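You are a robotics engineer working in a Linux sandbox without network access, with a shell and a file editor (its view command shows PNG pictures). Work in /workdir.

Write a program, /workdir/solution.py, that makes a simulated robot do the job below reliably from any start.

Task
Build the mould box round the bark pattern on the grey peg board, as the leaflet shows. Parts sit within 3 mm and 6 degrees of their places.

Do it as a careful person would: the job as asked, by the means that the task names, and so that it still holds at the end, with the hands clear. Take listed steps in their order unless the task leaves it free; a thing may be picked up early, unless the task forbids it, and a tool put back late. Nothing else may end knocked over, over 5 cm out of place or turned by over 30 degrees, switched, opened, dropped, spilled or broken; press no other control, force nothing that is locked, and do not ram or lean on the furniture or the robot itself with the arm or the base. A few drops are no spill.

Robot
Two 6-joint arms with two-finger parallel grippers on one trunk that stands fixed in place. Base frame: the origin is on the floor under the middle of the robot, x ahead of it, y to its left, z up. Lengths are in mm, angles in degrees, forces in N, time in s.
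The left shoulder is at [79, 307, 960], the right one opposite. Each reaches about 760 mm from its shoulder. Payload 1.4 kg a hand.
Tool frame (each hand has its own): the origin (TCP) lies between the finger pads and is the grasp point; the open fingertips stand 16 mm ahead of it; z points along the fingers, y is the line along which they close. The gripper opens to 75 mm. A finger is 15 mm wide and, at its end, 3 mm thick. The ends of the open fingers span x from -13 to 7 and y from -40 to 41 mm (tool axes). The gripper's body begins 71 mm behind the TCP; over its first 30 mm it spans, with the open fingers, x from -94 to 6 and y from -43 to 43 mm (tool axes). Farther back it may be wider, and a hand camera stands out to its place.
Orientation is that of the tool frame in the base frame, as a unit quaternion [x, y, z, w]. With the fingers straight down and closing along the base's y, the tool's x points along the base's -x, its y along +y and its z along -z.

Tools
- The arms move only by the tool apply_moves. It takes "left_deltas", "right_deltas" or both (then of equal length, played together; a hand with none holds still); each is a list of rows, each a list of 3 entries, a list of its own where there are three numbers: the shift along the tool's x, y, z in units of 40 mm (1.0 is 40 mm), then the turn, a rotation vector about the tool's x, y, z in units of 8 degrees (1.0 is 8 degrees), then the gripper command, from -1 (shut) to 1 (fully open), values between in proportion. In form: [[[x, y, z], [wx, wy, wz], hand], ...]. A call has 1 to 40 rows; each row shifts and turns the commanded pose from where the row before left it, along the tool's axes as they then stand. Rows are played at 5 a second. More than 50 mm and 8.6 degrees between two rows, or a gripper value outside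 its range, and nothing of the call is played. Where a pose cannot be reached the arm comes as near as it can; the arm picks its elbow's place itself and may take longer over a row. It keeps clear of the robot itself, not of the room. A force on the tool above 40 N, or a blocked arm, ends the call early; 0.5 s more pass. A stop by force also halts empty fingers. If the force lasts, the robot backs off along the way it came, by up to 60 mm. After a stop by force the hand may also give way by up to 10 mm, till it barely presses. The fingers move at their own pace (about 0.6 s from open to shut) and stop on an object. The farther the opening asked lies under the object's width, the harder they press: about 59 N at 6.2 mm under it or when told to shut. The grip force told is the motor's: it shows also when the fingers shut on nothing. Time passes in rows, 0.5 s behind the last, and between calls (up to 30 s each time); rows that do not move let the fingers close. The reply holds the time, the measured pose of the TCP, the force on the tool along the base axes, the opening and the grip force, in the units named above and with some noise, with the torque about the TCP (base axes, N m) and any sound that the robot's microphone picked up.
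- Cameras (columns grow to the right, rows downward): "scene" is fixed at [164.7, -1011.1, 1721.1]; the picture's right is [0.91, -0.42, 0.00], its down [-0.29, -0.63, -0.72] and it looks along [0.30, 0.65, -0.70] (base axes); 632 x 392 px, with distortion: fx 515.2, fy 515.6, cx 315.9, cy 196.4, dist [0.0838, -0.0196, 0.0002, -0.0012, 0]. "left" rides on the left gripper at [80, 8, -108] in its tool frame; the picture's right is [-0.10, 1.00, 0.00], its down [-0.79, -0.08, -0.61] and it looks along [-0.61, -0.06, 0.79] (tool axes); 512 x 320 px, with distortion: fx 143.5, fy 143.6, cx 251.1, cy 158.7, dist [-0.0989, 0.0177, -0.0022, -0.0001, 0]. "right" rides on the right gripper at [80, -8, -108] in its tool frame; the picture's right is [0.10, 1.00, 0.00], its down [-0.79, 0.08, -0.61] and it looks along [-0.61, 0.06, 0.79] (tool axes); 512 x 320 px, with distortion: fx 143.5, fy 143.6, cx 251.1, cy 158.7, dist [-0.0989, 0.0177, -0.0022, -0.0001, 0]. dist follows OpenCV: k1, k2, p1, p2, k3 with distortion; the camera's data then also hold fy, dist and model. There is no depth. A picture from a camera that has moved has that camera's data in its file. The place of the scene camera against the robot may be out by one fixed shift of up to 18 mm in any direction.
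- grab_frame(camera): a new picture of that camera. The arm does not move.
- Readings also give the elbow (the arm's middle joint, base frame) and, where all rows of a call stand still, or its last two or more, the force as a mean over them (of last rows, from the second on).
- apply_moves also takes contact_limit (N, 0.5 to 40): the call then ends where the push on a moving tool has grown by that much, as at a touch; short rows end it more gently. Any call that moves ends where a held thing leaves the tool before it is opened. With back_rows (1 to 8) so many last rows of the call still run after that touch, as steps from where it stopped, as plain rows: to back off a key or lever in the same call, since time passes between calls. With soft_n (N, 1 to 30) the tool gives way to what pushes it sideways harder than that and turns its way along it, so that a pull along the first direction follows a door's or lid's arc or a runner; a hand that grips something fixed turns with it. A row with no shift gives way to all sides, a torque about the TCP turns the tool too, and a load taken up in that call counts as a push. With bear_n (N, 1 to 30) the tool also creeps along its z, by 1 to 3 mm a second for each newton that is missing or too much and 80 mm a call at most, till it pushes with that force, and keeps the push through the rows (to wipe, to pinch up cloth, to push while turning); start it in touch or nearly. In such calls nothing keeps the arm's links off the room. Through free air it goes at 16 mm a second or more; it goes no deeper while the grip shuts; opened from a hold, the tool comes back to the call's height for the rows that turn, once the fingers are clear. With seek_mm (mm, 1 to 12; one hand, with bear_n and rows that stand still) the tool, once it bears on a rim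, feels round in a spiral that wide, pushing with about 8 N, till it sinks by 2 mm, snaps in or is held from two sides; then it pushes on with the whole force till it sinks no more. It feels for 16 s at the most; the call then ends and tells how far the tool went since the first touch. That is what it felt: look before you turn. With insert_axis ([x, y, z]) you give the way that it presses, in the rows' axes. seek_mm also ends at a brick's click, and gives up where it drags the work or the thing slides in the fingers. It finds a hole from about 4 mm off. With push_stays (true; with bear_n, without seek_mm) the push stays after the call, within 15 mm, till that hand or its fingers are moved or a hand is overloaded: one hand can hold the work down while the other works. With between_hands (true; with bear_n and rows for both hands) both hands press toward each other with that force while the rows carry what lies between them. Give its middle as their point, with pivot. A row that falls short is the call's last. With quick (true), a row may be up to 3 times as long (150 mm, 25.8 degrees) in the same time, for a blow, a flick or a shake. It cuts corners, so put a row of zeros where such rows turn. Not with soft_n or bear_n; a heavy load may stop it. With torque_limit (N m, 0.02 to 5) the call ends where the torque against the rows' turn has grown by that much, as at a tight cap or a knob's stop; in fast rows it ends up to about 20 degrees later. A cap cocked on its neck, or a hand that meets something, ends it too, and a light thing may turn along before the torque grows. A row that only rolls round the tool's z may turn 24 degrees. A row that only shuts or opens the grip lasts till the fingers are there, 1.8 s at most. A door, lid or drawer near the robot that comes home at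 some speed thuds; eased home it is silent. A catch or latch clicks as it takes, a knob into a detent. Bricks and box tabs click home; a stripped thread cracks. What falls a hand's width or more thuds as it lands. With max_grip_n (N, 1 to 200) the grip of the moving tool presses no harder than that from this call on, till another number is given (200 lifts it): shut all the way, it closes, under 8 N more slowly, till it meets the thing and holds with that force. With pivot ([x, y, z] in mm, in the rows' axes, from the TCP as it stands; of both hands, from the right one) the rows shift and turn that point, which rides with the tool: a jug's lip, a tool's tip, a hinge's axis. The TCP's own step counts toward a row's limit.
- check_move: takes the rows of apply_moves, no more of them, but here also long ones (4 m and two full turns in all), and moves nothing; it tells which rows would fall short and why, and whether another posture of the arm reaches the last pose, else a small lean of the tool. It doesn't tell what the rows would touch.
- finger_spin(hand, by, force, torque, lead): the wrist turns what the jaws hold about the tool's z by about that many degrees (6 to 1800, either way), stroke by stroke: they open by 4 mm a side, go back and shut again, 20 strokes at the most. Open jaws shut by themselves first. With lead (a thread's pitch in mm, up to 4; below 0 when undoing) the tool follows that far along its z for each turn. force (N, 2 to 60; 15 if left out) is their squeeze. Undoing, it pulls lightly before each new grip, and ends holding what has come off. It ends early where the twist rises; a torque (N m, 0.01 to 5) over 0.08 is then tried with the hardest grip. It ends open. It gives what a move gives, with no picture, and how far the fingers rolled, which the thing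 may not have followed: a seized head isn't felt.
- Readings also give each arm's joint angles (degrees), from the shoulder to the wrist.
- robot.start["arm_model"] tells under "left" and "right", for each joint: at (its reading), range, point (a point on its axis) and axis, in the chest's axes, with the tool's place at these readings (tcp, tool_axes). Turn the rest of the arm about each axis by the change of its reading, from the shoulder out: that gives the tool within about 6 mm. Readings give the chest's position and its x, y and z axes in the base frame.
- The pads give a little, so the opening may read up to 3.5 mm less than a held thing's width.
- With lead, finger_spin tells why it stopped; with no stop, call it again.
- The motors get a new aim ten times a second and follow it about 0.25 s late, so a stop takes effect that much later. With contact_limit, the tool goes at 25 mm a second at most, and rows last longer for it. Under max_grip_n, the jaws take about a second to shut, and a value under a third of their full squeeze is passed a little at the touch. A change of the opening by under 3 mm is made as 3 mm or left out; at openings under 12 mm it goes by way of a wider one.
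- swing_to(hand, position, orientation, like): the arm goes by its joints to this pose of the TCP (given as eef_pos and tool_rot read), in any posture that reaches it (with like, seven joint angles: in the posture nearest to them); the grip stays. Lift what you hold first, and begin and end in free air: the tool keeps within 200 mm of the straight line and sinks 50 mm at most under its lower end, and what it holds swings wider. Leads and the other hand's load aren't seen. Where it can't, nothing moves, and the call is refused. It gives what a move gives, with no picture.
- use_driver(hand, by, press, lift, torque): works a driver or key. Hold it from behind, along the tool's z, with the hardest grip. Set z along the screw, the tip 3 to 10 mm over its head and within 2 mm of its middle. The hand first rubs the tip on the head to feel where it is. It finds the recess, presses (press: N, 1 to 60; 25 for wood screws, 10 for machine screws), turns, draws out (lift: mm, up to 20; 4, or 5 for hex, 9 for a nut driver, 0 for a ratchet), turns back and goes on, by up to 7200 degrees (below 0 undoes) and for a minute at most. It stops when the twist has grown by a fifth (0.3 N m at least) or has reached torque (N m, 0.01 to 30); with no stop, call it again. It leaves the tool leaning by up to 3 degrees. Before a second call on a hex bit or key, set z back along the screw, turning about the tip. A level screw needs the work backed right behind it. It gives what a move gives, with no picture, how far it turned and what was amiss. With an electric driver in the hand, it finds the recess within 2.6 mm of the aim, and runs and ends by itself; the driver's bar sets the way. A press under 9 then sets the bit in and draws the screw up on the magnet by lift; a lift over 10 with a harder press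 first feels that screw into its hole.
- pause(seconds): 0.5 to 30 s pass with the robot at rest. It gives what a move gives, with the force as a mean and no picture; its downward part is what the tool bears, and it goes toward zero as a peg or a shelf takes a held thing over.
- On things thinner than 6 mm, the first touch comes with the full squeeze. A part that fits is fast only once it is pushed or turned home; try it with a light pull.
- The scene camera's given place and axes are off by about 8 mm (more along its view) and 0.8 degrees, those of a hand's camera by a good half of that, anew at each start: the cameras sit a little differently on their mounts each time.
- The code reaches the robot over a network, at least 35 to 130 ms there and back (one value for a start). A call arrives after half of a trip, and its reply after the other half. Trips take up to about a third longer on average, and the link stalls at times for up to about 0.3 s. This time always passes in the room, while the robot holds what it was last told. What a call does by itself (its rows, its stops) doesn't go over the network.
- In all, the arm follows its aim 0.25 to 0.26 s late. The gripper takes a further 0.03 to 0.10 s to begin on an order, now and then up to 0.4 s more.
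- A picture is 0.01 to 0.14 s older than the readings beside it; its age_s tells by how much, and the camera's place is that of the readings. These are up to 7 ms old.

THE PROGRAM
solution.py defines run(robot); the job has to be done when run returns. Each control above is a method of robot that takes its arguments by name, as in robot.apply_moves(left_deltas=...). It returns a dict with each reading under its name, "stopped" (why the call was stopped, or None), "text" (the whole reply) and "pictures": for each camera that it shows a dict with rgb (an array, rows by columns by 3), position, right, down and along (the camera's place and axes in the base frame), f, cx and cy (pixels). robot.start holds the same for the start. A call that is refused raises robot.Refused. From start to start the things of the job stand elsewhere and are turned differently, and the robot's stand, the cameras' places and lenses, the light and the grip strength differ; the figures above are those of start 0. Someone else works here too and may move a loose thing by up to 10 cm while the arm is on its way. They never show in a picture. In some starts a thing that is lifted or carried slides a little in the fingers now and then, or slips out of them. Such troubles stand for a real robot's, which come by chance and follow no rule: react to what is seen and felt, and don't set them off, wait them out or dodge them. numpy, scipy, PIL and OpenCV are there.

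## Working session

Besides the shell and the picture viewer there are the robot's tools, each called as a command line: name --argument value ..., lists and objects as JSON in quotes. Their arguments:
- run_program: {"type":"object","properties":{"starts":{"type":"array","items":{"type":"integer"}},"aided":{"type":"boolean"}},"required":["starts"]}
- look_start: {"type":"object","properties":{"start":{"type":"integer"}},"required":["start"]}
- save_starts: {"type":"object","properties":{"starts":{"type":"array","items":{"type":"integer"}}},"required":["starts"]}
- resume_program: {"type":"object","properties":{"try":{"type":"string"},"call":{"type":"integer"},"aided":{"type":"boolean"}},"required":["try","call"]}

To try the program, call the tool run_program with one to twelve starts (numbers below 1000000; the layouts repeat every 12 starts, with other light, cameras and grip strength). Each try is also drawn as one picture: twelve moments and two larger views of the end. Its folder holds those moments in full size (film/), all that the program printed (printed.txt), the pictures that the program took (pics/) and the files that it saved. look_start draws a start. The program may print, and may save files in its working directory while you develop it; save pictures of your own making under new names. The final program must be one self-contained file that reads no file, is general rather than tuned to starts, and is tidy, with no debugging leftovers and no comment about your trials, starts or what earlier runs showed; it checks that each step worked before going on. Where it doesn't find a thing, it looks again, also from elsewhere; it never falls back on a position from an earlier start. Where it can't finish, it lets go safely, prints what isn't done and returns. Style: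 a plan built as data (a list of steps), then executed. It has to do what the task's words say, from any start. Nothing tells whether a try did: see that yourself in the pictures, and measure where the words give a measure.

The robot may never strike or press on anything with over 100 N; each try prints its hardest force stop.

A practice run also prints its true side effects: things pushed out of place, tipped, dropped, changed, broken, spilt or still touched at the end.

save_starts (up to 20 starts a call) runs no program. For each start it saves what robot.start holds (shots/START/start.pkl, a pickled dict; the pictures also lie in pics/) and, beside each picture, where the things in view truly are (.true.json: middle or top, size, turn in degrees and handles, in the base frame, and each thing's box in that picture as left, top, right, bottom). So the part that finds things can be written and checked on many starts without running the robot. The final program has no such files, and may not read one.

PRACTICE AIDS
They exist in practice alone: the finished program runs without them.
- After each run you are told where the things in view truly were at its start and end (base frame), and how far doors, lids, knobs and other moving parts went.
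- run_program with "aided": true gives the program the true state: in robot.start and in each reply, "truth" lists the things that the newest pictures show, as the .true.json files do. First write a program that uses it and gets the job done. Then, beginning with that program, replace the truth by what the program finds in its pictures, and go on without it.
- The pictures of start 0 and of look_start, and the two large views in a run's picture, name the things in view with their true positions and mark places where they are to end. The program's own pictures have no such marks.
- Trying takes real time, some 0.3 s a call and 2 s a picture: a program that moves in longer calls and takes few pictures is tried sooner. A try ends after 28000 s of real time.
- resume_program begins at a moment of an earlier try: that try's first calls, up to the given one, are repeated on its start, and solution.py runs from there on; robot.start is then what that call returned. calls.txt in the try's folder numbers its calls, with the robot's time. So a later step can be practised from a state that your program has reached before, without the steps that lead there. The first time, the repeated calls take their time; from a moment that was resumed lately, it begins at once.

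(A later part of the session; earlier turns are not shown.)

```bash
cd /workdir && cat src/g_planning.py
```

```text
# -------------------------------------------------------------------------- planning

X, Y, Z = np.eye(3)


class Part:
    """How a kind of part is taken and seated.

    sites: (point, closing direction, width, how far the TCP stays back from the point, cost).
    turn: the least turn about z that leaves it fit for its seat; grasps of one family differ only by such turns.
    depth: how far it sinks into its seat.  play: how closely the seat holds it.
    sides: how it can be set down.  flip: the pose that is as good upside down, if there is one.
    press: how far below its seat the arm aims; little where a push would shift the loose bridge.
    """

    def __init__(self, sites, turn, depth, play, sides=SIDES, flip=None, press=9):
        self.depth, self.play, self.sides, self.press = depth, play, sides, press
        self.same = np.array([pose(turn=rz(angle)) @ T for T in [EYE, flip][:1 + (flip is not None)]
                              for angle in range(0, 360, turn)])
        grasps, families = [], {}
        for (point, closing, width, back, cost), side, angle in product(sites, (1, -1), range(0, 360, 5)):
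            y = side * closing
            z = twist(np.r_[0, 0, 0, y * angle])[:3, :3] @ np.cross(y, X if y[2] else Z)
            grasp = pose(point - back * z, np.c_[np.cross(y, z), y, z])
            family = min(map(tuple, np.rint(self.same @ grasp * 96.7).reshape(-1, 16).tolist()))
            grasps.append((grasp, width, cost, families.setdefault(family, len(grasps))))
        self.grasps, self.widths, self.costs, self.families = map(np.array, zip(*grasps))

    def kin(self, moves):
        """The moves, each with every grasp of its family."""
        return [replace(move, grasp=grasp) for move in moves for grasp in self.grasps[self.families == move.family]]


def pin_part(head):
    sites = [((0, 0, z), rz(a)[:, 1], head, back, cost) for a in range(0, 180, 15)
             for z, back, cost in ((60, 3, 0), (61, 8, 0.4), (64, 8, 1.2), (60, 12, 1.6), (60, 15, 9), (60, 17, 12))]
    return Part(sites, 15, PIN_NECK, [1.2, 1.2, 1, 2, 2, 30], sides=SIDES[2:4], press=2)


def post_part():
    """By two faces; if need be across its corners, or from end to end when it lies."""
    sites = [((0, 0, z), rz(angle)[:, 0], width, back, (abs(z - 36) + back) / 14 + 14 * (width > 30))
             for angle, width in ((0, 30), (90, 30), (45, 41), (135, 42.5))
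             for z, back in ((36, 0), (50, 0), (57, 0), (57, 6), (56, 11), (46, 6), (33, 6), (20, 6))]
    sites += [((0, 0, 33), Z, 66, back, 14 + back / 10) for back in (6, 13)]
    return Part(sites, 360, 22, [0.35, 0.35, 0.15, 0.25, 0.25, 1.3])


def wall_part(faces, edges, flip=None):
    sites = [((x, 0, z), Y, 9, 0, abs(x) / 30 + abs(z - 34) / 12) for x, z in faces]
    sites += [((x, 0, 31), Z, 62, back, 3 + back / 10 + abs(x) / 30) for x in edges for back in (13.5, 16)]
    return Part(sites, 180, 66, [0.7, 0.4, 0.15, 0.5, 0.15, 0.5], flip=flip)


PARTS = {
    "pattern": Part([((x, 0, z), Y, 52, 16, abs(x) / 4 + z / 5 - 1) for x in (-26, 0, 26) for z in (4.5, 6, 8)],
                    180, 8, [0.6, 0.6, 0.2, 0.3, 0.3, 1]),
    "post": post_part(),
    "notched wall": wall_part([(0, 34), (0, 45), (0, 50), (-12, 51), (12, 51), *product((-22, 22), (36, 53))],
                              (-27, 27)),
    "long wall": wall_part(product((-30, 0, 30), (8, 15, 31, 47, 54)), (-25, 0, 25), pose([0, 0, 62], rx(180))),
    "bridge": Part([((x, 0, z), Y, 24, 10, abs(x) / 30 + z / 5 - 2) for x in (-50, -25, 0, 25, 50)
                    for z in (11, 13)], 180, 8, [1.2, 0.7, 0.3, 0.4, 0.2, 0.5], press=3),
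    "sprue pin": pin_part(21.5),
    "vent pin": pin_part(13.5),
}
PEG_HANDLES = Part([((x, y, 37), axis, 10, back, back / 8) for x, y in PEGS for axis in (X, Y) for back in (6, 9)],
                   360, 0, None)
ROOM_TO_TAKE, ROOM_TO_LEAVE, FOOT_RADIUS = 22, 14, 100
DETOUR, SETBACK = 5, 8
# The bench beside the table and the things on it: how far beyond the table's edge, and how much higher.
BENCH = np.array([[24, 140], [85, 220]])


def top_holds(rest, size):
    """Where the fingertips can stand on a part that rests so, to draw it along."""
    spans = np.where(size[:2] < size[:2].max(), 0.45, 0.32) * size[:2]
    holds = Part([((0, 0, size[2] + 5.5), way, 1 / (abs(way[:2]) / spans).max(), 17, 0)
                  for way in (rz(angle)[:, 0] for angle in range(0, 180, 15))], 180, 0, None)
    holds.grasps = inv(rest) @ holds.grasps
    return holds


@cache
def hand_points(hand, opening):
    """Points on the hand in the tool's frame, and the room each of them needs."""
    fingers, opening = [], min(opening, FULL_OPENING)
    for z in (16, 11, 5, -2, -10, -20, -30, -42, -56, -70):
        thick = np.interp(-z, -FINGER_OUTER[:, 2], FINGER_OUTER[:, 1])
        for x, y in product(np.linspace(z - 20, 7, 3 + (20 - z) // 10), (0, thick)):
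            fingers += [(x, side * (opening / 2 + y), z, 0 if z > -15 else 2) for side in (-1, 1)]
    body = np.r_[box_points([[-94, -48, -100], [6, 48, -71]], 14), box_points([[-74, -30, -200], [-14, 30, -100]], 20)]
    camera = apply(camera_mount(hand), [0, 0, -14])
    stalk = np.linspace(camera, [-14, 0, -140], 5)
    points = np.r_[fingers, np.c_[body, np.full(len(body), 7)], np.c_[stalk, [26, 14, 14, 14, 14]]]
    return points[:, :3], points[:, 3]


def arm_points(arm, joints):
    """Points on a whole arm, and the room each of them needs."""
    (_, upper, elbow, fore, wrist, _), _, tool = joint_frames(arm.hand, joints)
    links = np.r_[np.linspace(upper, elbow, 7), np.linspace(elbow, fore, 7), [wrist]]
    points, needs = hand_points(arm.hand, FULL_OPENING)
    return np.r_[links, apply(tool, points)[::-3]], np.r_[np.full(len(links), 62), needs[::-3] + 8]


def from_above(tools):
    """Whether the fingers point downward and close on the level."""
    return (tools[..., 2, 2] < -0.4) & (abs(tools[..., 2, 1]) < 0.15)


def posture_cost(arm, tools, rise):
    """How awkward tool poses are; endless where the arm cannot get there from the rise above."""
    above = tools.copy()
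    above[..., 2, 3] += rise
    margin = np.minimum(arm.margin(tools), arm.margin(above))
    pitch = np.arctan2(-tools[..., 2, 0], -tools[..., 2, 2]) / DEG
    cost = np.where(pitch > 15, (pitch - 15) / 25, (15 - pitch) / 22) ** 2 + 12 / np.maximum(margin, 1)
    cost = cost + SETBACK * arm.setbacks_near(tools)
    return np.where((margin > 3) & (tools[..., 2, 2] < -0.4), cost, np.inf)


def displaced(T, shifts, turns):
    """T shifted in every direction on the table, and turned."""
    return [(shift, turn, pose(T[:3, 3] + shift * rz(way)[:, 0], rz(turn) @ T[:3, :3]))
            for shift, way, turn in product(shifts, range(0, 360, 15), turns) if shift or not way]


@dataclass
class Move:
    """One grasp of a thing by one arm, and the pose that it takes the thing to."""
    cost: float
    thing: Thing = None
    arm: Arm = None
    grasp: np.ndarray = None
    width: float = None
    family: int = None
    target: np.ndarray = None
    seats: bool = False

    def dearer(self, cost, **changes):
        return replace(self, cost=self.cost + cost, **changes)


NO_MOVE = Move(199)


def cheapest(moves):
    return min(moves + [NO_MOVE], key=lambda move: move.cost)


class Planner:
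    """Chooses grasps; where no single one serves, the part is set down and taken anew."""

    def __init__(self, eyes):
        self.world, self.arms, self.bare = eyes.world, eyes.arms, eyes.bare
        self.table, self.table_end = self.world.table, eyes.table_end()
        self.standing = [(thing, self.world.pose(thing)) for thing in self.world.things if thing.stands]
        self.free_room = cache(self.free_room)

    def with_parts(self, kind_and_poses):
        """A planner for the time when these parts stand there too."""
        planner = copy(self)
        planner.standing = self.standing + [(Thing(kind, None), T) for kind, T in kind_and_poses]
        return planner

    def without(self, things):
        planner = copy(self)
        planner.standing = [item for item in self.standing if item[0] not in things]
        return planner

    def loose_parts(self):
        """The parts that could be set aside; the vent pin stands only in its block."""
        return [thing for thing in self.world.of_kind(*PARTS)
                if thing.stands and thing.seat is None and thing.kind != "vent pin"]

    def crowding(self, move, T, spare):
        """The cost of the little room round the hand as it comes down on the thing at T."""
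        tool = T @ move.grasp
        points, needs = hand_points(move.arm.hand, move.width + spare)
        tips = hand_points(move.arm.hand, move.width + 4)[0][points[:, 2] > 0]
        points = np.concatenate([apply(tool, points), apply(raised(tool, 22), points), apply(raised(tool, 1), tips)])
        needs = np.r_[needs, needs, np.zeros(len(tips))]
        height = points[:, 2] - needs - self.table
        beside = np.maximum(self.table_end + BENCH[:, :1] - points[:, 1] - needs / 2, height - BENCH[:, 1:])
        points, needs, room = points[height < 125], needs[height < 125], min(height.min() + 1, beside.min())
        for thing, place in [(move.thing, T)] + [item for item in self.standing if item[0] is not move.thing]:
            if room > 2 and len(points) and norm(place[:2, 3] - tool[:2, 3]) < 280:
                room = min(room, (distance(points, place, thing.shape.boxes) - needs).min() + 3 * (place is T))
        return np.inf if room < 2 else 5 / min(room, 10) - 0.5

    def grasps(self, thing, T, rise, spare, most=None, part=None):
        """The grasps of a thing at T that an arm reaches with room to spare, the best first."""
        part, moves = part or PARTS.get(thing.kind, PEG_HANDLES), []
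        tools = T @ part.grasps
        level = abs(tools[:, 2, 1]) < abs(tools[:, 2, 1]).min() + 0.15
        for arm in self.arms:
            costs = np.where(level, posture_cost(arm, tools, rise) + part.costs / 2, np.inf)
            fair = costs - SETBACK * arm.setbacks_near(tools) < 16
            moves += [Move(costs[g], thing, arm, part.grasps[g], part.widths[g], part.families[g])
                      for g in np.argsort(costs)[:most] if fair[g]]
        for move in moves:
            move.cost += self.crowding(move, T, spare)
        return sorted((move for move in moves if move.cost < np.inf), key=lambda move: move.cost)

    def takes(self, thing, most=None):
        return self.grasps(thing, self.world.pose(thing), 30, ROOM_TO_TAKE, most)

    def leaves(self, thing, seat, most=350):
        return self.grasps(thing, seat, PARTS[thing.kind].depth + 10, ROOM_TO_LEAVE, most)

    def route(self, takes, leaves, seat):
        """The best first move from these ways to take a thing to these ways to seat it."""
        if not takes or not leaves:
            return NO_MOVE
        best = {(leave.arm, leave.family): leave for leave in reversed(leaves)}
        moves = [take.dearer(leave.cost, target=seat @ leave.grasp @ inv(take.grasp), seats=True)
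                 for take in takes if (leave := best.get((take.arm, take.family)))]
        if cheapest(moves).cost > takes[0].cost + leaves[0].cost + DETOUR + 3:
            moves += self.detours(takes, leaves)
        return cheapest(moves)

    def next_move(self, things, seats):
        """Pairs things of one kind with open seats, and begins with the pair that the others would hinder most."""
        takes, leaves = [self.takes(thing) for thing in things], [self.leaves(things[0], seat) for seat in seats]
        moves = [[self.route(take, leave, seat) for leave, seat in zip(leaves, seats)] for take in takes]
        ranked = []
        for t, s in zip(*linear_sum_assignment([[move.cost for move in row] for row in moves])):
            if moves[t][s] is not NO_MOVE:
                later = self.with_parts([(things[t].kind, seat) for seat in seats if seat is not seats[s]])
                before = takes[t][0].cost + leaves[s][0].cost
                after = cheapest(later.takes(things[t], 350)).cost + cheapest(later.leaves(things[t], seats[s])).cost
                ranked.append((before - after + moves[t][s].cost / 10, moves[t][s]))
        return min(ranked + [(np.inf, NO_MOVE)], key=lambda item: item[0])[1]

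    def onward(self, held, seats, may_seat):
        """Where a thing can go as it is now held: to one of the seats, or else to the table for a new grasp."""
        part, held = PARTS[held.thing.kind], replace(held, cost=0, grasp=inv(held.thing.local), seats=False)
        move = cheapest([replace(held, target=T, seats=True, cost=self.crowding(held, T, ROOM_TO_LEAVE)
                                 + posture_cost(held.arm, T @ held.grasp, part.depth + 10))
                         for seat in seats for T in seat @ part.same if may_seat])
        leaves = [leave for seat in seats for leave in self.leaves(held.thing, seat)]
        holds = [held, held.dearer(5, grasp=held.grasp @ pose(-4 * Z))]  # if the fingertips meet the table first
        if move.cost > 16 and leaves:
            move = cheapest([move] + self.detours(holds, leaves))
        if move is NO_MOVE:
            return self.put_aside(holds, part.sides + (self.world.pose(held.thing)[:3, :3],), np.zeros((1, 3)))
        return move

    def put_aside(self, takes, sides, avoid):
        """The easiest way to set a thing down far from some points, on one of the sides (the earlier the better)."""
        stages, room = zip(*(self.free_spots(takes[0].thing.shape, side, 3) for side in sides))
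        places, (costs, take) = np.concatenate(stages), self.easiest(takes, stages)
        away = norm(places[:, None, :2, 3] - avoid[:, :2]).min(1)
        total = costs + np.concatenate([cost + 3 * k for k, cost in enumerate(room)]) + (150 / away) ** 3
        moves = [replace(take[k], target=places[k], cost=total[k]) for k in np.argsort(total)[:60]]
        return cheapest([move.dearer(self.crowding(move, move.target, ROOM_TO_TAKE)) for move in moves])

    def clear_away(self, things, avoid):
        """The easiest move that takes one of the things, as it stands, away from some points."""
        return cheapest([self.put_aside(takes[:40], [self.world.pose(thing)[:3, :3]], avoid)
                         for thing in things if (takes := self.takes(thing))])

    def make_way(self, things, seats):
        """Sets aside a loose part that bars the way to the things or to their seats."""
        for thing in things:
            others = [other for other in self.loose_parts() if other is not thing]
            free, ends = self.without(others), []
            for seat in seats:
                takes, leaves = free.takes(thing), free.leaves(thing, seat)
                if (move := free.route(takes, leaves, seat)) is not NO_MOVE:
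                    ends = [(move, self.world.pose(thing), ROOM_TO_TAKE),
                            (move, move.target, ROOM_TO_LEAVE) if move.seats else (leaves[0], seat, ROOM_TO_LEAVE)]
                    break
            barring = [other for other in others
                       if any(self.without(set(others) - {other}).crowding(*end) == np.inf for end in ends)]
            hands = [apply(T @ move.grasp, BULGES) for move, T, _ in ends] + [T[None, :3, 3] for T in seats]
            if (move := self.clear_away(barring, np.concatenate(hands))) is not NO_MOVE:
                return move
        return NO_MOVE

    def detours(self, takes, leaves):
        """Good first moves by way of the table; a part that has fallen over may need three such stops."""
        thing = takes[0].thing
        part, standing = PARTS[thing.kind], upright(self.world.pose(thing))
        sides = part.sides[:1] if standing and upright(part.sides[0]) else part.sides
        stages, room = zip(*(self.free_spots(thing.shape, side, 2 if len(sides) == 1 else 4) for side in sides))
        places, room = np.concatenate(stages), np.concatenate(room) + DETOUR
        best = {(leave.arm, leave.family): leave for leave in sorted(leaves, key=lambda leave: -leave.cost)}
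        nexts = part.kin(replace(leave, thing=thing) for leave in best.values())
        turns = [Move(part.costs[g] / 2, thing, arm, part.grasps[g], part.widths[g], g)
                 for arm in self.arms for g in np.unique(part.families)[::2]]
        onward, after = self.easiest(nexts, stages)
        for _ in range(0 if standing else 2):
            further = [turn.dearer((self.stage_costs(turn, stages) + onward + room).min(initial=np.inf))
                       for turn in turns]
            onward, after = self.easiest(nexts + part.kin(move for move in further if move.cost < np.inf), stages)
        there, take = self.easiest(takes, stages)
        total, moves = there + onward + room, []
        for k in np.argsort(total)[:1500]:
            if len(moves) > 30 or total[k] == np.inf:
                break
            cost = total[k] + self.crowding(take[k], places[k], ROOM_TO_LEAVE)
            cost += self.crowding(after[k], places[k], ROOM_TO_TAKE)
            if cost < np.inf:
                moves.append(replace(take[k], cost=cost, target=places[k]))
        return moves

    def stage_costs(self, move, stages):
        """What a move costs with its thing at each of the poses, which come in one group for each side."""
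        points, needs = hand_points(move.arm.hand, move.width + ROOM_TO_TAKE)

        def costs(places):
            tool = places[0] @ move.grasp if len(places) else EYE
            if from_above(tool) and (apply(tool, points)[:, 2] - needs).min() > self.table + 1:
                return posture_cost(move.arm, places @ move.grasp, 35)
            return np.full(len(places), np.inf)

        return move.cost + np.concatenate([costs(places) for places in stages])

    def easiest(self, moves, stages):
        """For each of the poses: the least that one of the moves costs there, and that move."""
        least, chosen = np.inf, 0
        for k, move in enumerate(moves):
            costs = self.stage_costs(move, stages)
            least, chosen = np.minimum(least, costs), np.where(costs < least, k, chosen)
        return least, [moves[k] for k in chosen]

    def free_room(self):
        """A grid on the table, and the distance from each of its points to anything but bare table."""
        grid = level_grid(range(260, 640, 10), range(-420, 260, 10), self.table)
        points = grid.reshape(-1, 3)
        free = self.bare(points)
        for thing, T in self.standing:
            free &= np.min([distance(points + z * UP, T, thing.shape.boxes) for z in (8, 30)], 0) > 6
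        free = np.pad(free.reshape(grid.shape[:2]), 1).astype(np.uint8)
        return grid, 10 * cv2.distanceTransform(free, cv2.DIST_L2, 5)

    def free_spots(self, shape, side, stride):
        """Poses on the table with room round a part on that side, and a cost for little room or a narrow stand."""
        grid, room = self.free_room()
        spots = grid[::stride, ::stride][room[1:-1:stride, 1:-1:stride] > 20]
        rest, size = shape.resting(side)
        places = np.reshape([pose(p, rz(yaw)) @ rest for p in spots for yaw in range(0, 360, 15)], (-1, 4, 4))
        body = np.einsum("kij,nj->kni", places[:, :2, :3], shape.skin[::3]) + places[:, None, :2, 3]
        cells = np.clip(np.rint((body - grid[0, 0, :2]) / 10).astype(int) + 1, 0, np.array(room.shape[::-1]) - 1)
        gap = room[cells[..., 1], cells[..., 0]].min(1)
        return places[gap > 15], 40 / gap[gap > 15] + size[2] / size[:2].min() / 6

    def seat_grasps(self, board, wanted):
        """For each wanted seat: the tool poses there, in the board's frame, their costs and their rise."""
        planner, found, frame = copy(self), [], inv(self.world.pose(board))
        planner.standing = [item for item in self.standing if item[0] in self.world.assembly(board)[0]]
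        for kind, seats in wanted:
            part, thing = PARTS[kind], Thing(kind, None)
            for seat in seats:
                tools = seat @ part.grasps
                usable = np.nonzero(from_above(tools))[0]
                moves = [Move(0, thing, self.arms[0], part.grasps[g], part.widths[g]) for g in usable]
                costs = [planner.crowding(move, seat, ROOM_TO_LEAVE) for move in moves]
                found.append((frame @ tools[usable], costs + part.costs[usable] / 2, part.depth + 10))
            planner = planner.with_parts([(kind, seat) for seat in seats])
        return found

    def swept(self, thing, target):
        """Points that a thing passes over as it is drawn to a target, and the things that stand there."""
        now, group = self.world.pose(thing), self.world.assembly(thing)[0]
        heights = apply(now, thing.shape.skin)[:, 2]
        foot = thing.shape.skin[heights < heights.min() + 4]
        parts = np.linspace(0, 1, int(norm(target[:3, 3] - now[:3, 3]) / 25) + 4)[1:]
        points = np.concatenate([apply(between(now, target, part), foot) for part in parts])
        points[:, 2] = self.table + 8
        return points, [other for other, T in self.standing
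                        if other not in group and distance(points, T, other.shape.boxes).min() < 6]

    def clearing(self, thing, target):
        """The cost of clearing the way for a thing that is drawn to a target."""
        points, barring = self.swept(thing, target)
        if set(barring) - set(self.loose_parts()) or points[:, 1].max() > self.table_end + 10:
            return np.inf
        points = points[np.min([distance(points, T, other.shape.boxes) for other, T in self.standing], 0) > 22]
        return np.inf if len(points) and self.bare(points - 8 * UP).mean() < 0.8 else 2.5 * len(barring)

    def berth(self, board, home, wanted):
        """Where the board should stand for its seats to be in reach: here, or within 42 mm and 26 degrees of home."""
        now, grasps = self.world.pose(board), self.seat_grasps(board, wanted)

        def hardest(T):
            return max([min((posture_cost(arm, T @ tools, rise) + costs).min() for arm in self.arms)
                        for tools, costs, rise in grasps], default=0)

        if hardest(now) < 5.5:
            return now
        options = [(hardest(T) + shift / 35 + abs(turn) / 16, T)
                   for shift, turn, T in displaced(home, (0, 22, 33, 42), (-26, -20, -13, 0, 13, 20, 26))]
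        best, berth = 22, now
        for cost, T in sorted(options, key=lambda option: option[0]):
            if cost < best and (cost := cost + self.clearing(board, T)) < best:
                best, berth = cost, T
        return berth

    def slide(self, thing):
        """Draws a flat part that no hand can take, by the fingertips on its top, to where one can."""
        now, best = self.world.pose(thing), NO_MOVE
        rest, size = thing.shape.resting(side_up(now))
        if size[2] > 1.3 * size[:2].min() or (now @ inv(rest))[2, 3] > self.table + 6 or self.takes(thing):
            return NO_MOVE
        holds = self.grasps(thing, now, 30, 0, part=top_holds(rest, size))[:80]
        for shift, turn, T in displaced(now, range(30, 260, 30), (0, -20, 20)) if holds else ():
            effort = shift / 50 + abs(turn) / 20
            if effort + holds[0].cost < best.cost and self.clearing(thing, T) == 0:
                effort += cheapest(self.grasps(thing, T, 30, ROOM_TO_TAKE + 10, most=10)).cost
                moves = [hold.dearer(effort + posture_cost(hold.arm, T @ hold.grasp, 30), target=T) for hold in holds]
                moves = [move.dearer(self.crowding(move, T, 0)) for move in moves if move.cost < best.cost]
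                way = [between(now, T, done / shift) for done in range(15, shift, 15)]
                for move in sorted(moves, key=lambda move: move.cost):
                    if move.cost < best.cost and all(self.crowding(move, place, 0) < np.inf for place in way):
                        best = move
        return best

    def handle(self, board, berth):
        """The grasp of a peg by which the board follows most readily to its berth."""
        now = self.world.pose(board)
        dx, dy, *_, turn = untwist(inv(now) @ berth)
        sweep, moves = FOOT_RADIUS * turn * DEG, []
        for move in self.takes(board):
            x, y = move.grasp[:2, 3]
            lever = (FOOT_RADIUS * sweep - x * dy + y * dx) / norm([dx, dy, sweep])
            moves.append(move.dearer(abs(lever) / 12 + posture_cost(move.arm, berth @ move.grasp, 30), target=berth))
        return cheapest(moves)
```

View /workdir/runs/034_start156/film.png

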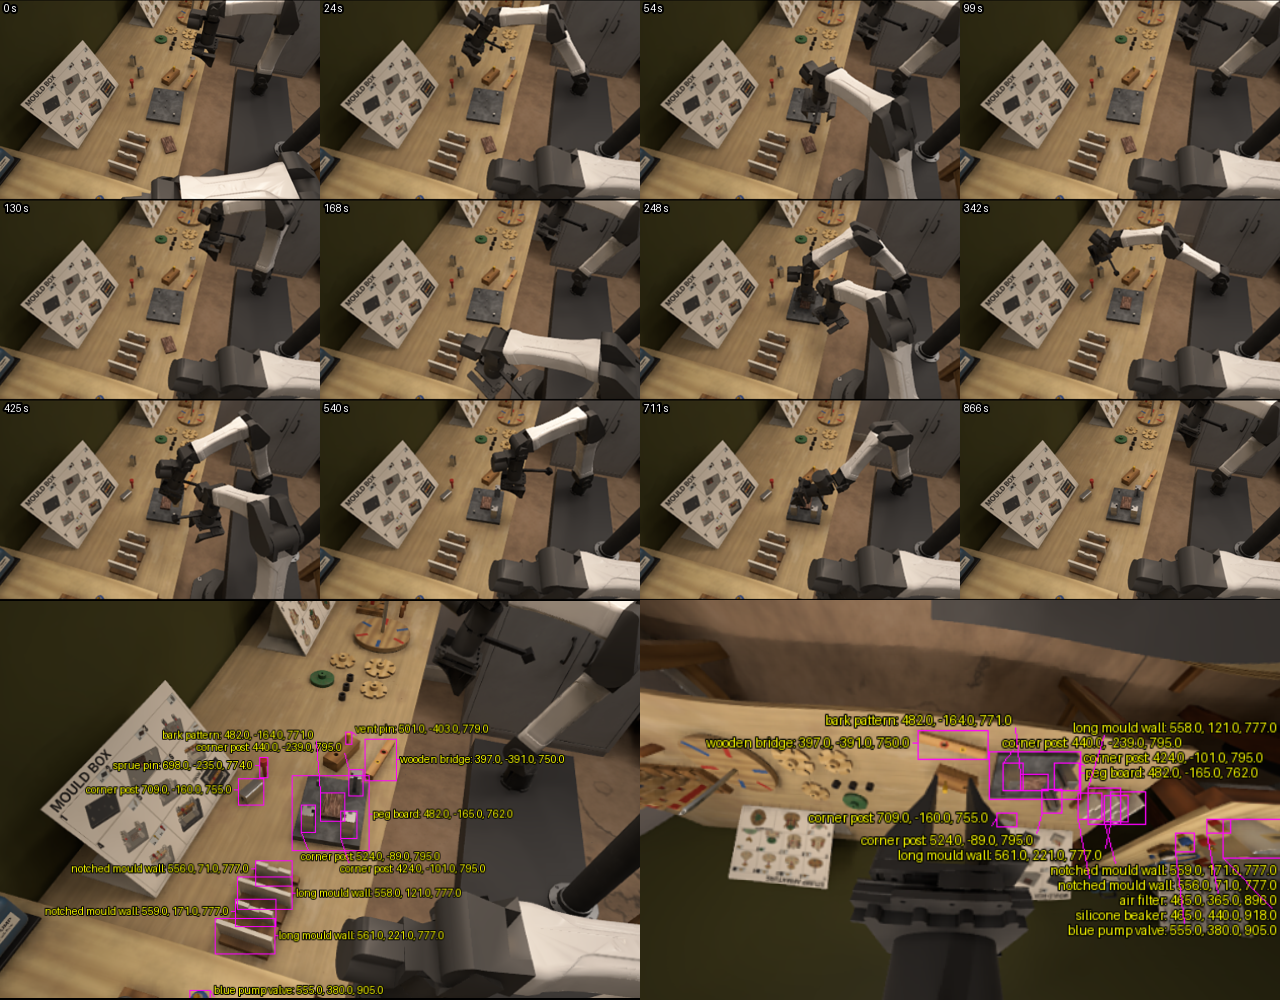

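```bash
cd /workdir && cat src/j_job.py
```

```text
# -------------------------------------------------------------------------- building

# For each kind of part: what it sits on, and its poses there.
SEATS = {
    "pattern": ("board", [pose([0, 0, BOARD_TOP])]),
    "post": ("board", [pose([*peg, BOARD_TOP], rz(90 * k)) for k, peg in enumerate(PEGS)]),
    "notched wall": ("board", [pose([x, 0, BOARD_TOP], rz(90)) for x in (-70, 70)]),
    "long wall": ("board", [pose([0, y, BOARD_TOP]) for y in (-50, 50)]),
    "bridge": ("board", [pose([0, 0, BOARD_TOP + NOTCH_BOTTOM - LUG])]),
    "sprue pin": ("bridge", [pose([SPRUE_HOLE, 0, 21 - PIN_NECK])]),
    "vent pin": ("bridge", [pose([VENT_HOLE, 0, 21 - PIN_NECK])]),
}
# Where the hands look over the table from: x, y, z, yaw and pitch.
SURVEY = {
    "right": [(320, -130, 950, 10, 0), (390, -40, 950, 75, 15), (500, -130, 940, -15, 22), (580, -290, 940, 10, 28),
              (380, -280, 950, 50, 0), (320, -480, 950, -10, 0), (500, -490, 940, -35, 22), (410, -230, 940, -70, 15)],
    "left": [(330, 110, 950, -10, 0), (390, 30, 950, -85, 15), (520, 80, 940, -10, 28), (540, 230, 950, -10, 24),
             (350, 250, 960, -30, 0), (410, 160, 950, 50, 15)],
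}
AIMS = [(0, 0)] * 3 + [(1, 0), (-1, 0), (0, 1), (0, -1), (1.5, 1.5), (-1.5, -1.5), (1.5, -1.5), (-1.5, 1.5)]
SLIDE_PRESS = 14
SQUEEZE = np.diag(np.square([0, 0.3, 0, 0.4, 0, 0.4]))


class Stuck(Exception):
    """There is no way to go on."""


def differs(A, B, shift, turn):
    change = untwist(inv(A) @ B)
    return norm(change[:3]) > shift or norm(change[3:]) > turn


class Builder:
    """The plan's actions.  Each returns True if it has nothing left to do, and else makes one move."""

    def __init__(self, robot):
        self.world = World()
        for kind, looks in LOOKS.items():
            for _ in range(looks.count):
                self.world.add(kind)
        self.arms = [Arm(robot, self.world, hand) for hand in SIDE]
        self.eyes = Eyes(robot, self.world, self.arms)
        self.finder, self.traffic, self.board = Finder(self.eyes), Traffic(self.eyes), self.world.things[0]
        self.calibrated, self.doubted, self.given_up, self.missed_at = [], set(), set(), {}
        self.held, self.taken_from = None, None
        self.ready, self.jammed, self.inspected = False, False, False
        self.home, self.berth, self.drags = EYE, EYE, 0

    def planner(self):
        return Planner(self.eyes)

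    def seated(self):
        return sum(thing.seat is not None for thing in self.world.things)

    def get_ready(self):
        """Brings both hands to their rests, from where every later move begins."""
        if not self.ready:
            for arm in self.arms:
                arm.swing(PARK[arm.hand])
            self.ready = True
        return True

    # ---- looking

    def tour(self, stops, *focus):
        """Takes a picture at each stop; gives the views, and what each of them shows."""
        views, seen = [], []
        for arm, goal in stops:
            self.traffic.travel(arm, goal)
            seen.append(self.eyes.look([arm], *focus))
            views.append(self.eyes.views[-1])
        return views, seen

    def stops_round(self, thing):
        point = apply(self.world.pose(thing), thing.shape.middle)
        arm = self.held.arm if self.held else min(self.arms, key=lambda arm: norm(point - shoulder(arm.hand)))
        yaws = heading(point - shoulder(arm.hand)) + np.array([-65, 0, 65])
        places = [np.clip(point - 80 * rz(yaw)[:, 0], [250, -520, 890], [590, 250, 890]) for yaw in yaws]
        return [(arm, pose(place, downward(yaw, 8))) for place, yaw in zip(places, yaws)]

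    def stops_over_table(self, shift):
        return [(arm, pose(np.add(stop[:3], shift), downward(*stop[3:])))
                for arm in self.arms for stop in SURVEY[arm.hand]]

    def missing(self):
        return [thing for thing in self.world.things if thing.lost and thing not in self.given_up]

    def find(self):
        """Looks for what is missing: round where it was, then all over the table, then from other places."""
        if not self.missing():
            return True
        views = []
        rounds = [[stop for thing in self.missing() if thing.known for stop in self.stops_round(thing)],
                  self.stops_over_table((0, 0, 0)), self.stops_over_table((-35, 40, -25))]
        for stops in filter(len, rounds):
            views += self.tour(stops, self.board)[0]
            self.board.lost |= self.board.misses > 0
            for arm in self.arms:
                own = [view for view in views if view.arm is arm]
                if arm not in self.calibrated and self.finder.calibrate(own, self.board):
                    self.calibrated.append(arm)
                    self.finder.refine([view for view in views if view.arm in self.calibrated], self.board)
            for kind in LOOKS if len(self.calibrated) == len(self.arms) else ():
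                hints = [self.world.pose(thing) for thing in self.missing() if thing.kind == kind and thing.known]
                seats = self.open_seats(kind) if hints and kind in SEATS else []
                self.finder.find(views, kind, hints + seats, last_look=stops is rounds[-1])
            if not self.missing():
                return False
        self.given_up.update(self.missing())

    def expect(self, *things):
        """Looks with the working and the watching hand; fails unless the things are about where they should be."""
        seen = self.eyes.look(self.traffic.on_duty, self.board, *things)
        for thing in things:
            if thing.lost or seen.get(thing) is False:
                thing.lost, self.missed_at[thing] = not thing.held, self.world.pose(thing)[:3, 3]
                raise Failure(f"the {thing.kind} is not where it was")

    def inspect(self):
        """Looks at the box from three sides; a part that does not show in its seat has to be found again."""
        if self.inspected:
            return True
        parts = [thing for thing in self.world.of_kind(*SEATS) if thing.kind != "pattern"]  # the box hides the pattern
        looks = self.tour(self.stops_round(self.board), self.board, *parts)[1]
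        self.inspected = True
        for thing in parts:
            verdicts = [seen.get(thing) for seen in looks]
            unseen = verdicts.count(False) > 1 and True not in verdicts
            if unseen or not self.sits(thing, self.world.pose(thing.parent) @ thing.seat):
                thing.seat, thing.lost = None, True

    # ---- taking and leaving

    def approach(self, move, spare):
        """Brings the fingers to their place at a thing, looking twice on the way.

        A thing that was missed and then found in the same place just shows badly from here.
        """
        arm, thing, world = move.arm, move.thing, self.world
        planned = world.pose(thing) @ move.grasp
        confirmed = thing in self.missed_at and norm(self.missed_at.pop(thing) - world.pose(thing)[:3, 3]) < 4

        def look():
            if confirmed:
                self.eyes.look([arm], self.board, thing)
            else:
                self.expect(thing)

        def tool(height):
            goal = world.pose(thing) @ move.grasp
            if differs(planned, goal, 15, 10) and "pin" not in thing.kind or differs(planned, goal, 15, 45):
                raise Failure(f"the {thing.kind} does not lie as it seemed to")
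            return raised(goal, height)

        self.traffic.clear_for(arm)
        self.traffic.rise(arm)
        arm.grip = grip_for(move.width + spare)
        self.traffic.travel(arm, planned)
        look()
        arm.line(arm.eased(tool(38)))
        look()
        arm.line(tool(2), step=10)
        arm.settle(tool(0), within=0.9, upward=0.7)

    def grasp(self, move):
        arm, thing = move.arm, move.thing
        self.approach(move, ROOM_TO_TAKE)
        arm.open_to(0)
        if not move.width - 4.5 < arm.opening < move.width + 2:
            arm.open_to(move.width + ROOM_TO_TAKE)
            thing.lost = True
            arm.setbacks.append(arm.tool)
            raise Failure(f"the fingers did not close on the {thing.kind}")

    def pick(self, move):
        """Takes a thing up; the pads centre it and line it up, the rest stays as it stood."""
        arm, thing = move.arm, move.thing
        self.grasp(move)
        off = untwist(self.world.relative(thing, arm)[0] @ move.grasp) * [1, 0, 1, 0, 1, 0]
        local, self.taken_from = twist(off) @ inv(move.grasp), self.world.pose(thing)
        self.world.put(thing, arm.tool @ local, seen_from(local, in_hand(1.0, 0.9) + SQUEEZE), arm)
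        arm.load, self.held, self.jammed = thing, move, False
        arm.line(raised(arm.tool, 30), step=6)
        self.expect(thing)

    def release(self, T, parent=None):
        """Lets go of the held thing, which comes to rest at T."""
        arm, thing = self.held.arm, self.held.thing
        arm.relax()
        arm.open_to(arm.opening + ROOM_TO_LEAVE)
        arm.load, self.held, self.inspected = None, None, False
        self.world.put(thing, T, [1, 1, 2, 1, 1, 1.5], parent)
        arm.line(arm.eased(raised(arm.tool, 40)), step=8)
        self.expect(thing)

    def insert(self, base, seat):
        """Lowers the held part into a seat of the base; where it meets the rim, it looks and aims anew.

        A part that binds well inside is let go, so that it rights itself; a pull would take the board along.
        """
        arm, thing, world = self.held.arm, self.held.thing, self.world
        mouth, planned = PARTS[thing.kind].depth, inv(thing.local)
        heights = [mouth - sunk for sunk in (11, 26) if sunk < mouth] + [-PARTS[thing.kind].press]

        def tool(height, aside=(0, 0)):
            return world.pose(base) @ shifted(seat, [*aside, height]) @ inv(thing.local)

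        def check():
            self.expect(self.board, base, thing)
            if differs(planned, inv(thing.local), 4, 4 if "pin" not in thing.kind else 8):
                raise Failure(f"the {thing.kind} has slid in the fingers")

        def in_seat():
            return (inv(seat) @ world.relative(thing, base)[0])[:3, 3]

        def sinks_to(height, aside):
            arm.line(tool(height, aside), step=4, learn=False)
            return in_seat()[2] < max(height + 6, 3.5 if mouth < 30 else 8)

        def binds():
            seen = self.eyes.look(self.traffic.on_duty, thing, self.board)[thing]
            return seen and norm(in_seat()[:2]) < 4 and in_seat()[2] < min(mouth - 8, 0.6 * mouth)

        self.traffic.travel(arm, tool(mouth + 10))
        self.traffic.watch([tool(mouth + 7), tool(0)])
        check()
        for aside in AIMS:
            arm.line(tool(mouth + 7, aside), step=8)
            check()
            arm.line(tool(mouth + 4, aside), step=8)
            arm.settle(tool(mouth + 4, aside), thing.local[:3, 3])
            went_in = all(sinks_to(height, aside) for height in heights)
            world.loosen(self.board, on_table(0.4, 0.2))
            world.loosen(thing, self.eyes.slack(thing, 0.5))
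            if went_in or binds():
                return self.release(world.pose(base) @ seat, base)
            arm.relax()
        self.jammed = True
        arm.setbacks.append(arm.tool)
        raise Failure(f"the {thing.kind} does not go in")

    def set_down(self, target):
        """Lowers the held thing till the table bears it; from higher up if it is not seen where it should hang."""
        arm, thing = self.held.arm, self.held.thing
        planned = inv(thing.local)
        self.traffic.travel(arm, target @ planned)
        self.traffic.watch([raised(target @ planned, 40), target @ planned])
        self.eyes.look(self.traffic.on_duty, thing)
        if differs(planned, inv(thing.local), 4, 8):
            raise Failure(f"the {thing.kind} has slid in the fingers")
        goal, clear = target @ inv(thing.local), 45 if thing.misses else 5
        arm.line(raised(goal, clear + 1), step=10)
        arm.settle(raised(goal, clear), thing.local[:3, 3], within=1.0)
        for height in range(clear - 11, -30, -10):
            arm.line(raised(goal, height), step=3, learn=False)
            if arm.tool[2, 3] > goal[2, 3] + height + 3.5:
                break
        self.release(shifted(target, (self.world.pose(thing) - target)[:3, 3] * [1, 1, 0]))

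    def recover(self):
        """After a failure: finds out whether the held thing is still in the fingers."""
        for arm in self.arms:
            if arm.adrift:
                arm.anchor()
                if watcher := self.traffic.watcher:
                    watcher.setbacks.append(watcher.tool)
        if self.held:
            arm, thing = self.held.arm, self.held.thing
            arm.send([], rest=3)
            if arm.opening < self.held.width - 4.5:
                self.world.put(thing, self.world.pose(thing), np.ones(6))
                arm.load, self.held, thing.lost = None, None, True
                self.traffic.rise(arm)
                arm.open_to(FULL_OPENING)

    # ---- bringing the board within reach

    def draw_near(self):
        """Draws the board to a berth near its home if the hands cannot reach its seats; first clears the way."""
        now = self.world.pose(self.board)
        if differs(self.home, now, 65, 40):
            self.home = now
        if not self.held and not self.drags and differs(self.berth, now, 12, 6):
            wanted = [(kind, self.open_seats(kind)) for kind, (base, _) in SEATS.items() if base == "board"]
            self.berth, self.drags = self.planner().berth(self.board, self.home, wanted), 7
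        if self.drags > 1 and differs(self.berth, now, 11, 5):
            self.drags -= 1
            planner = self.planner()
            points, barring = planner.swept(self.board, self.berth)
            barring = [thing for thing in barring if thing in planner.loose_parts()]
            if self.held:
                return self.carry_out(planner.onward(self.held, [], False))
            if barring:
                return self.carry_out(planner.clear_away(barring, points))
            if (move := planner.handle(self.board, self.berth)) is not NO_MOVE:
                return self.drag(move)
        if self.drags:
            self.berth, self.drags = now, 0
        return True

    def drag(self, move):
        """Draws the board over the table by a peg, a short way at a time, for as long as it follows readily."""
        arm, board, world = move.arm, self.board, self.world
        self.grasp(move)
        gaps = []
        try:
            while abs(arm.lag).max() < 9:
                now, before = world.pose(board), arm.tool
                gaps.append(norm(untwist(inv(now) @ move.target) * [1, 1, 0, 0, 0, 1.5]))
                if gaps[-1] < 4 or len(gaps) > 3 and gaps[-3] - gaps[-1] < 3:
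                    break
                arm.line(between(now, move.target, min(1, 14 / gaps[-1])) @ move.grasp, step=4, learn=False)
                T = arm.tool @ inv(before) @ now
                world.put(board, pose([*T[:2, 3], world.table], rz(heading(T[:3, 0]))), on_table(2.5, 2))
                self.expect(board)
        except Failure:
            board.lost = True
            raise
        finally:
            arm.relax()
            arm.open_to(move.width + ROOM_TO_TAKE)
            world.loosen(board, on_table(1.5, 1))
        self.traffic.rise(arm)
        self.expect(board)

    def slide(self, move):
        """Draws a flat part along with the fingertips on its top; it trails them, so it is then sought anew."""
        arm, thing = move.arm, move.thing
        self.approach(move, 0)
        now = self.world.pose(thing)
        path = [raised(now @ move.grasp, -depth) for depth in np.linspace(0, SLIDE_PRESS, 5)]
        path += [raised(between(now, move.target, part) @ move.grasp, -SLIDE_PRESS) for part in np.linspace(0, 1, 30)]
        path += [raised(path[-1], height) for height in (0, 8, 16, 30, SLIDE_PRESS + 30)]
        self.world.put(thing, between(now, move.target, 0.8), on_table(5, 5))
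        thing.lost = True
        arm.follow(arm.joints_for(np.array(path)), learn=False)

    # ---- mounting

    def open_seats(self, kind):
        base, seats = SEATS[kind]
        taken = [thing.seat[:3, 3] for thing in self.world.of_kind(kind) if thing.seat is not None]
        return [self.world.pose(self.world.of_kind(base)[0]) @ seat for seat in seats
                if not any(norm(seat[:2, 3] - other[:2]) < 5 for other in taken)]

    def sits(self, thing, seat):
        middle, T = pose(thing.shape.middle), self.world.pose(thing)
        off = untwist(inv(seat @ middle) @ T @ middle)
        return norm(off[:3]) < 3.5 and norm(off[3:5]) < 5 and abs(off[5]) < 4 + PARTS[thing.kind].play[5]

    def mount(self, kind):
        """Brings the parts of a kind into their seats, in any order."""
        world, part = self.world, PARTS[kind]
        base = world.of_kind(SEATS[kind][0])[0]
        loose = [thing for thing in world.of_kind(kind) if thing.seat is None and thing.stands]
        for thing, seat in product(loose, self.open_seats(kind)):
            T = min(seat @ part.same, key=lambda T: norm(untwist(inv(T) @ world.pose(thing))[3:]))
            if self.sits(thing, T):
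                world.put(thing, world.pose(thing), [1, 1, 1.5, 0.7, 0.7, 1.2], base)
                world.fasten(thing, inv(world.pose(base)) @ T, part.play)
        loose, seats = [thing for thing in loose if thing.seat is None], self.open_seats(kind)
        if not seats:
            return True
        if not base.stands or not loose and not self.held:
            raise Stuck(f"a {kind if base.stands else base.kind} cannot be found")
        planner = self.planner()
        if self.held:
            sure = not self.jammed and self.held.thing.misses < 3 and self.held.thing.kind == kind
            return self.carry_out(planner.onward(self.held, self.open_seats(self.held.thing.kind), sure), base)
        above_board = self.board.shape.bulk[None] + [[0, 0, 0], [0, 0, 99]]
        strays = [thing for thing in loose
                  if distance(world.pose(thing)[None, :3, 3], world.pose(self.board), above_board) < 0]
        move = planner.next_move(strays or loose, seats)
        if move is NO_MOVE and (slide := cheapest([planner.slide(thing) for thing in loose])) is not NO_MOVE:
            return self.slide(slide)
        if move is NO_MOVE:
            move = planner.make_way(strays or loose, seats)
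        if move is NO_MOVE and not self.doubted.issuperset(loose):
            self.doubted.update(loose)
            for thing, other in product(loose, planner.loose_parts() + loose):
                other.lost |= norm((world.pose(thing) - world.pose(other))[:3, 3]) < 110
            raise Failure(f"no hand can take the {kind} as it seems to lie")
        self.carry_out(move, base)

    def carry_out(self, move, base=None):
        if move is NO_MOVE:
            raise Stuck("no hand has a way to go on")
        seat = inv(self.world.pose(base)) @ move.target
        if not self.held:
            self.pick(move)
        if move.seats:
            self.insert(base, seat)
        else:
            self.set_down(move.target)

    def finish(self):
        """Sets down what is still held, if need be where it was taken, and takes the hands away."""
        for _ in range(3):
            try:
                self.recover()
                if self.held:
                    move = self.planner().onward(self.held, [], False)
                    self.set_down(self.taken_from if move is NO_MOVE else move.target)
                return self.traffic.clear_for(None)
            except Failure as failure:
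                print(f"Setback: {failure}.")


# -------------------------------------------------------------------------- the plan


@dataclass
class Step:
    name: str
    action: object
    arguments: tuple = ()


PLAN = [
    Step("raise the hands over the table", Builder.get_ready),
    Step("find the board and the parts", Builder.find),
    Step("have the board within reach", Builder.draw_near),
    Step("set the bark pattern on its pins", Builder.mount, ("pattern",)),
    Step("set the four posts on their pegs", Builder.mount, ("post",)),
    Step("slide the notched walls into the grooves", Builder.mount, ("notched wall",)),
    Step("slide the long walls into the grooves", Builder.mount, ("long wall",)),
    Step("lay the bridge in the notches", Builder.mount, ("bridge",)),
    Step("put the sprue pin in the red hole", Builder.mount, ("sprue pin",)),
    Step("put the vent pin in the yellow hole", Builder.mount, ("vent pin",)),
    Step("check the box from three sides", Builder.inspect),
]
PATIENCE = 30


def execute(plan, builder):
    """Always works on the first step that is not done, so a step that comes undone is taken up again.

    Gives the steps that are left when there is no way on, or when the box has not grown for too long.
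    """
    left, failed, spent = plan, False, Counter()
    while spent[builder.seated()] < PATIENCE:
        spent[builder.seated()] += 2 if failed else 1
        try:
            if failed:
                builder.recover()
            left, failed = plan, False
            while left[0].action(builder, *left[0].arguments):
                left = left[1:]
                if not left:
                    return left
        except (Failure, np.linalg.LinAlgError) as failure:
            print(f"Setback: {failure}.")
            failed = True
        except Stuck as reason:
            print(f"Stopping: {reason}.")
            break
    return left


def run(robot):
    builder = Builder(robot)
    left = execute(PLAN, builder)
    builder.finish()
    print("Not done: " + "; ".join(step.name for step in left) + "." if left else "The mould box is built.")
```

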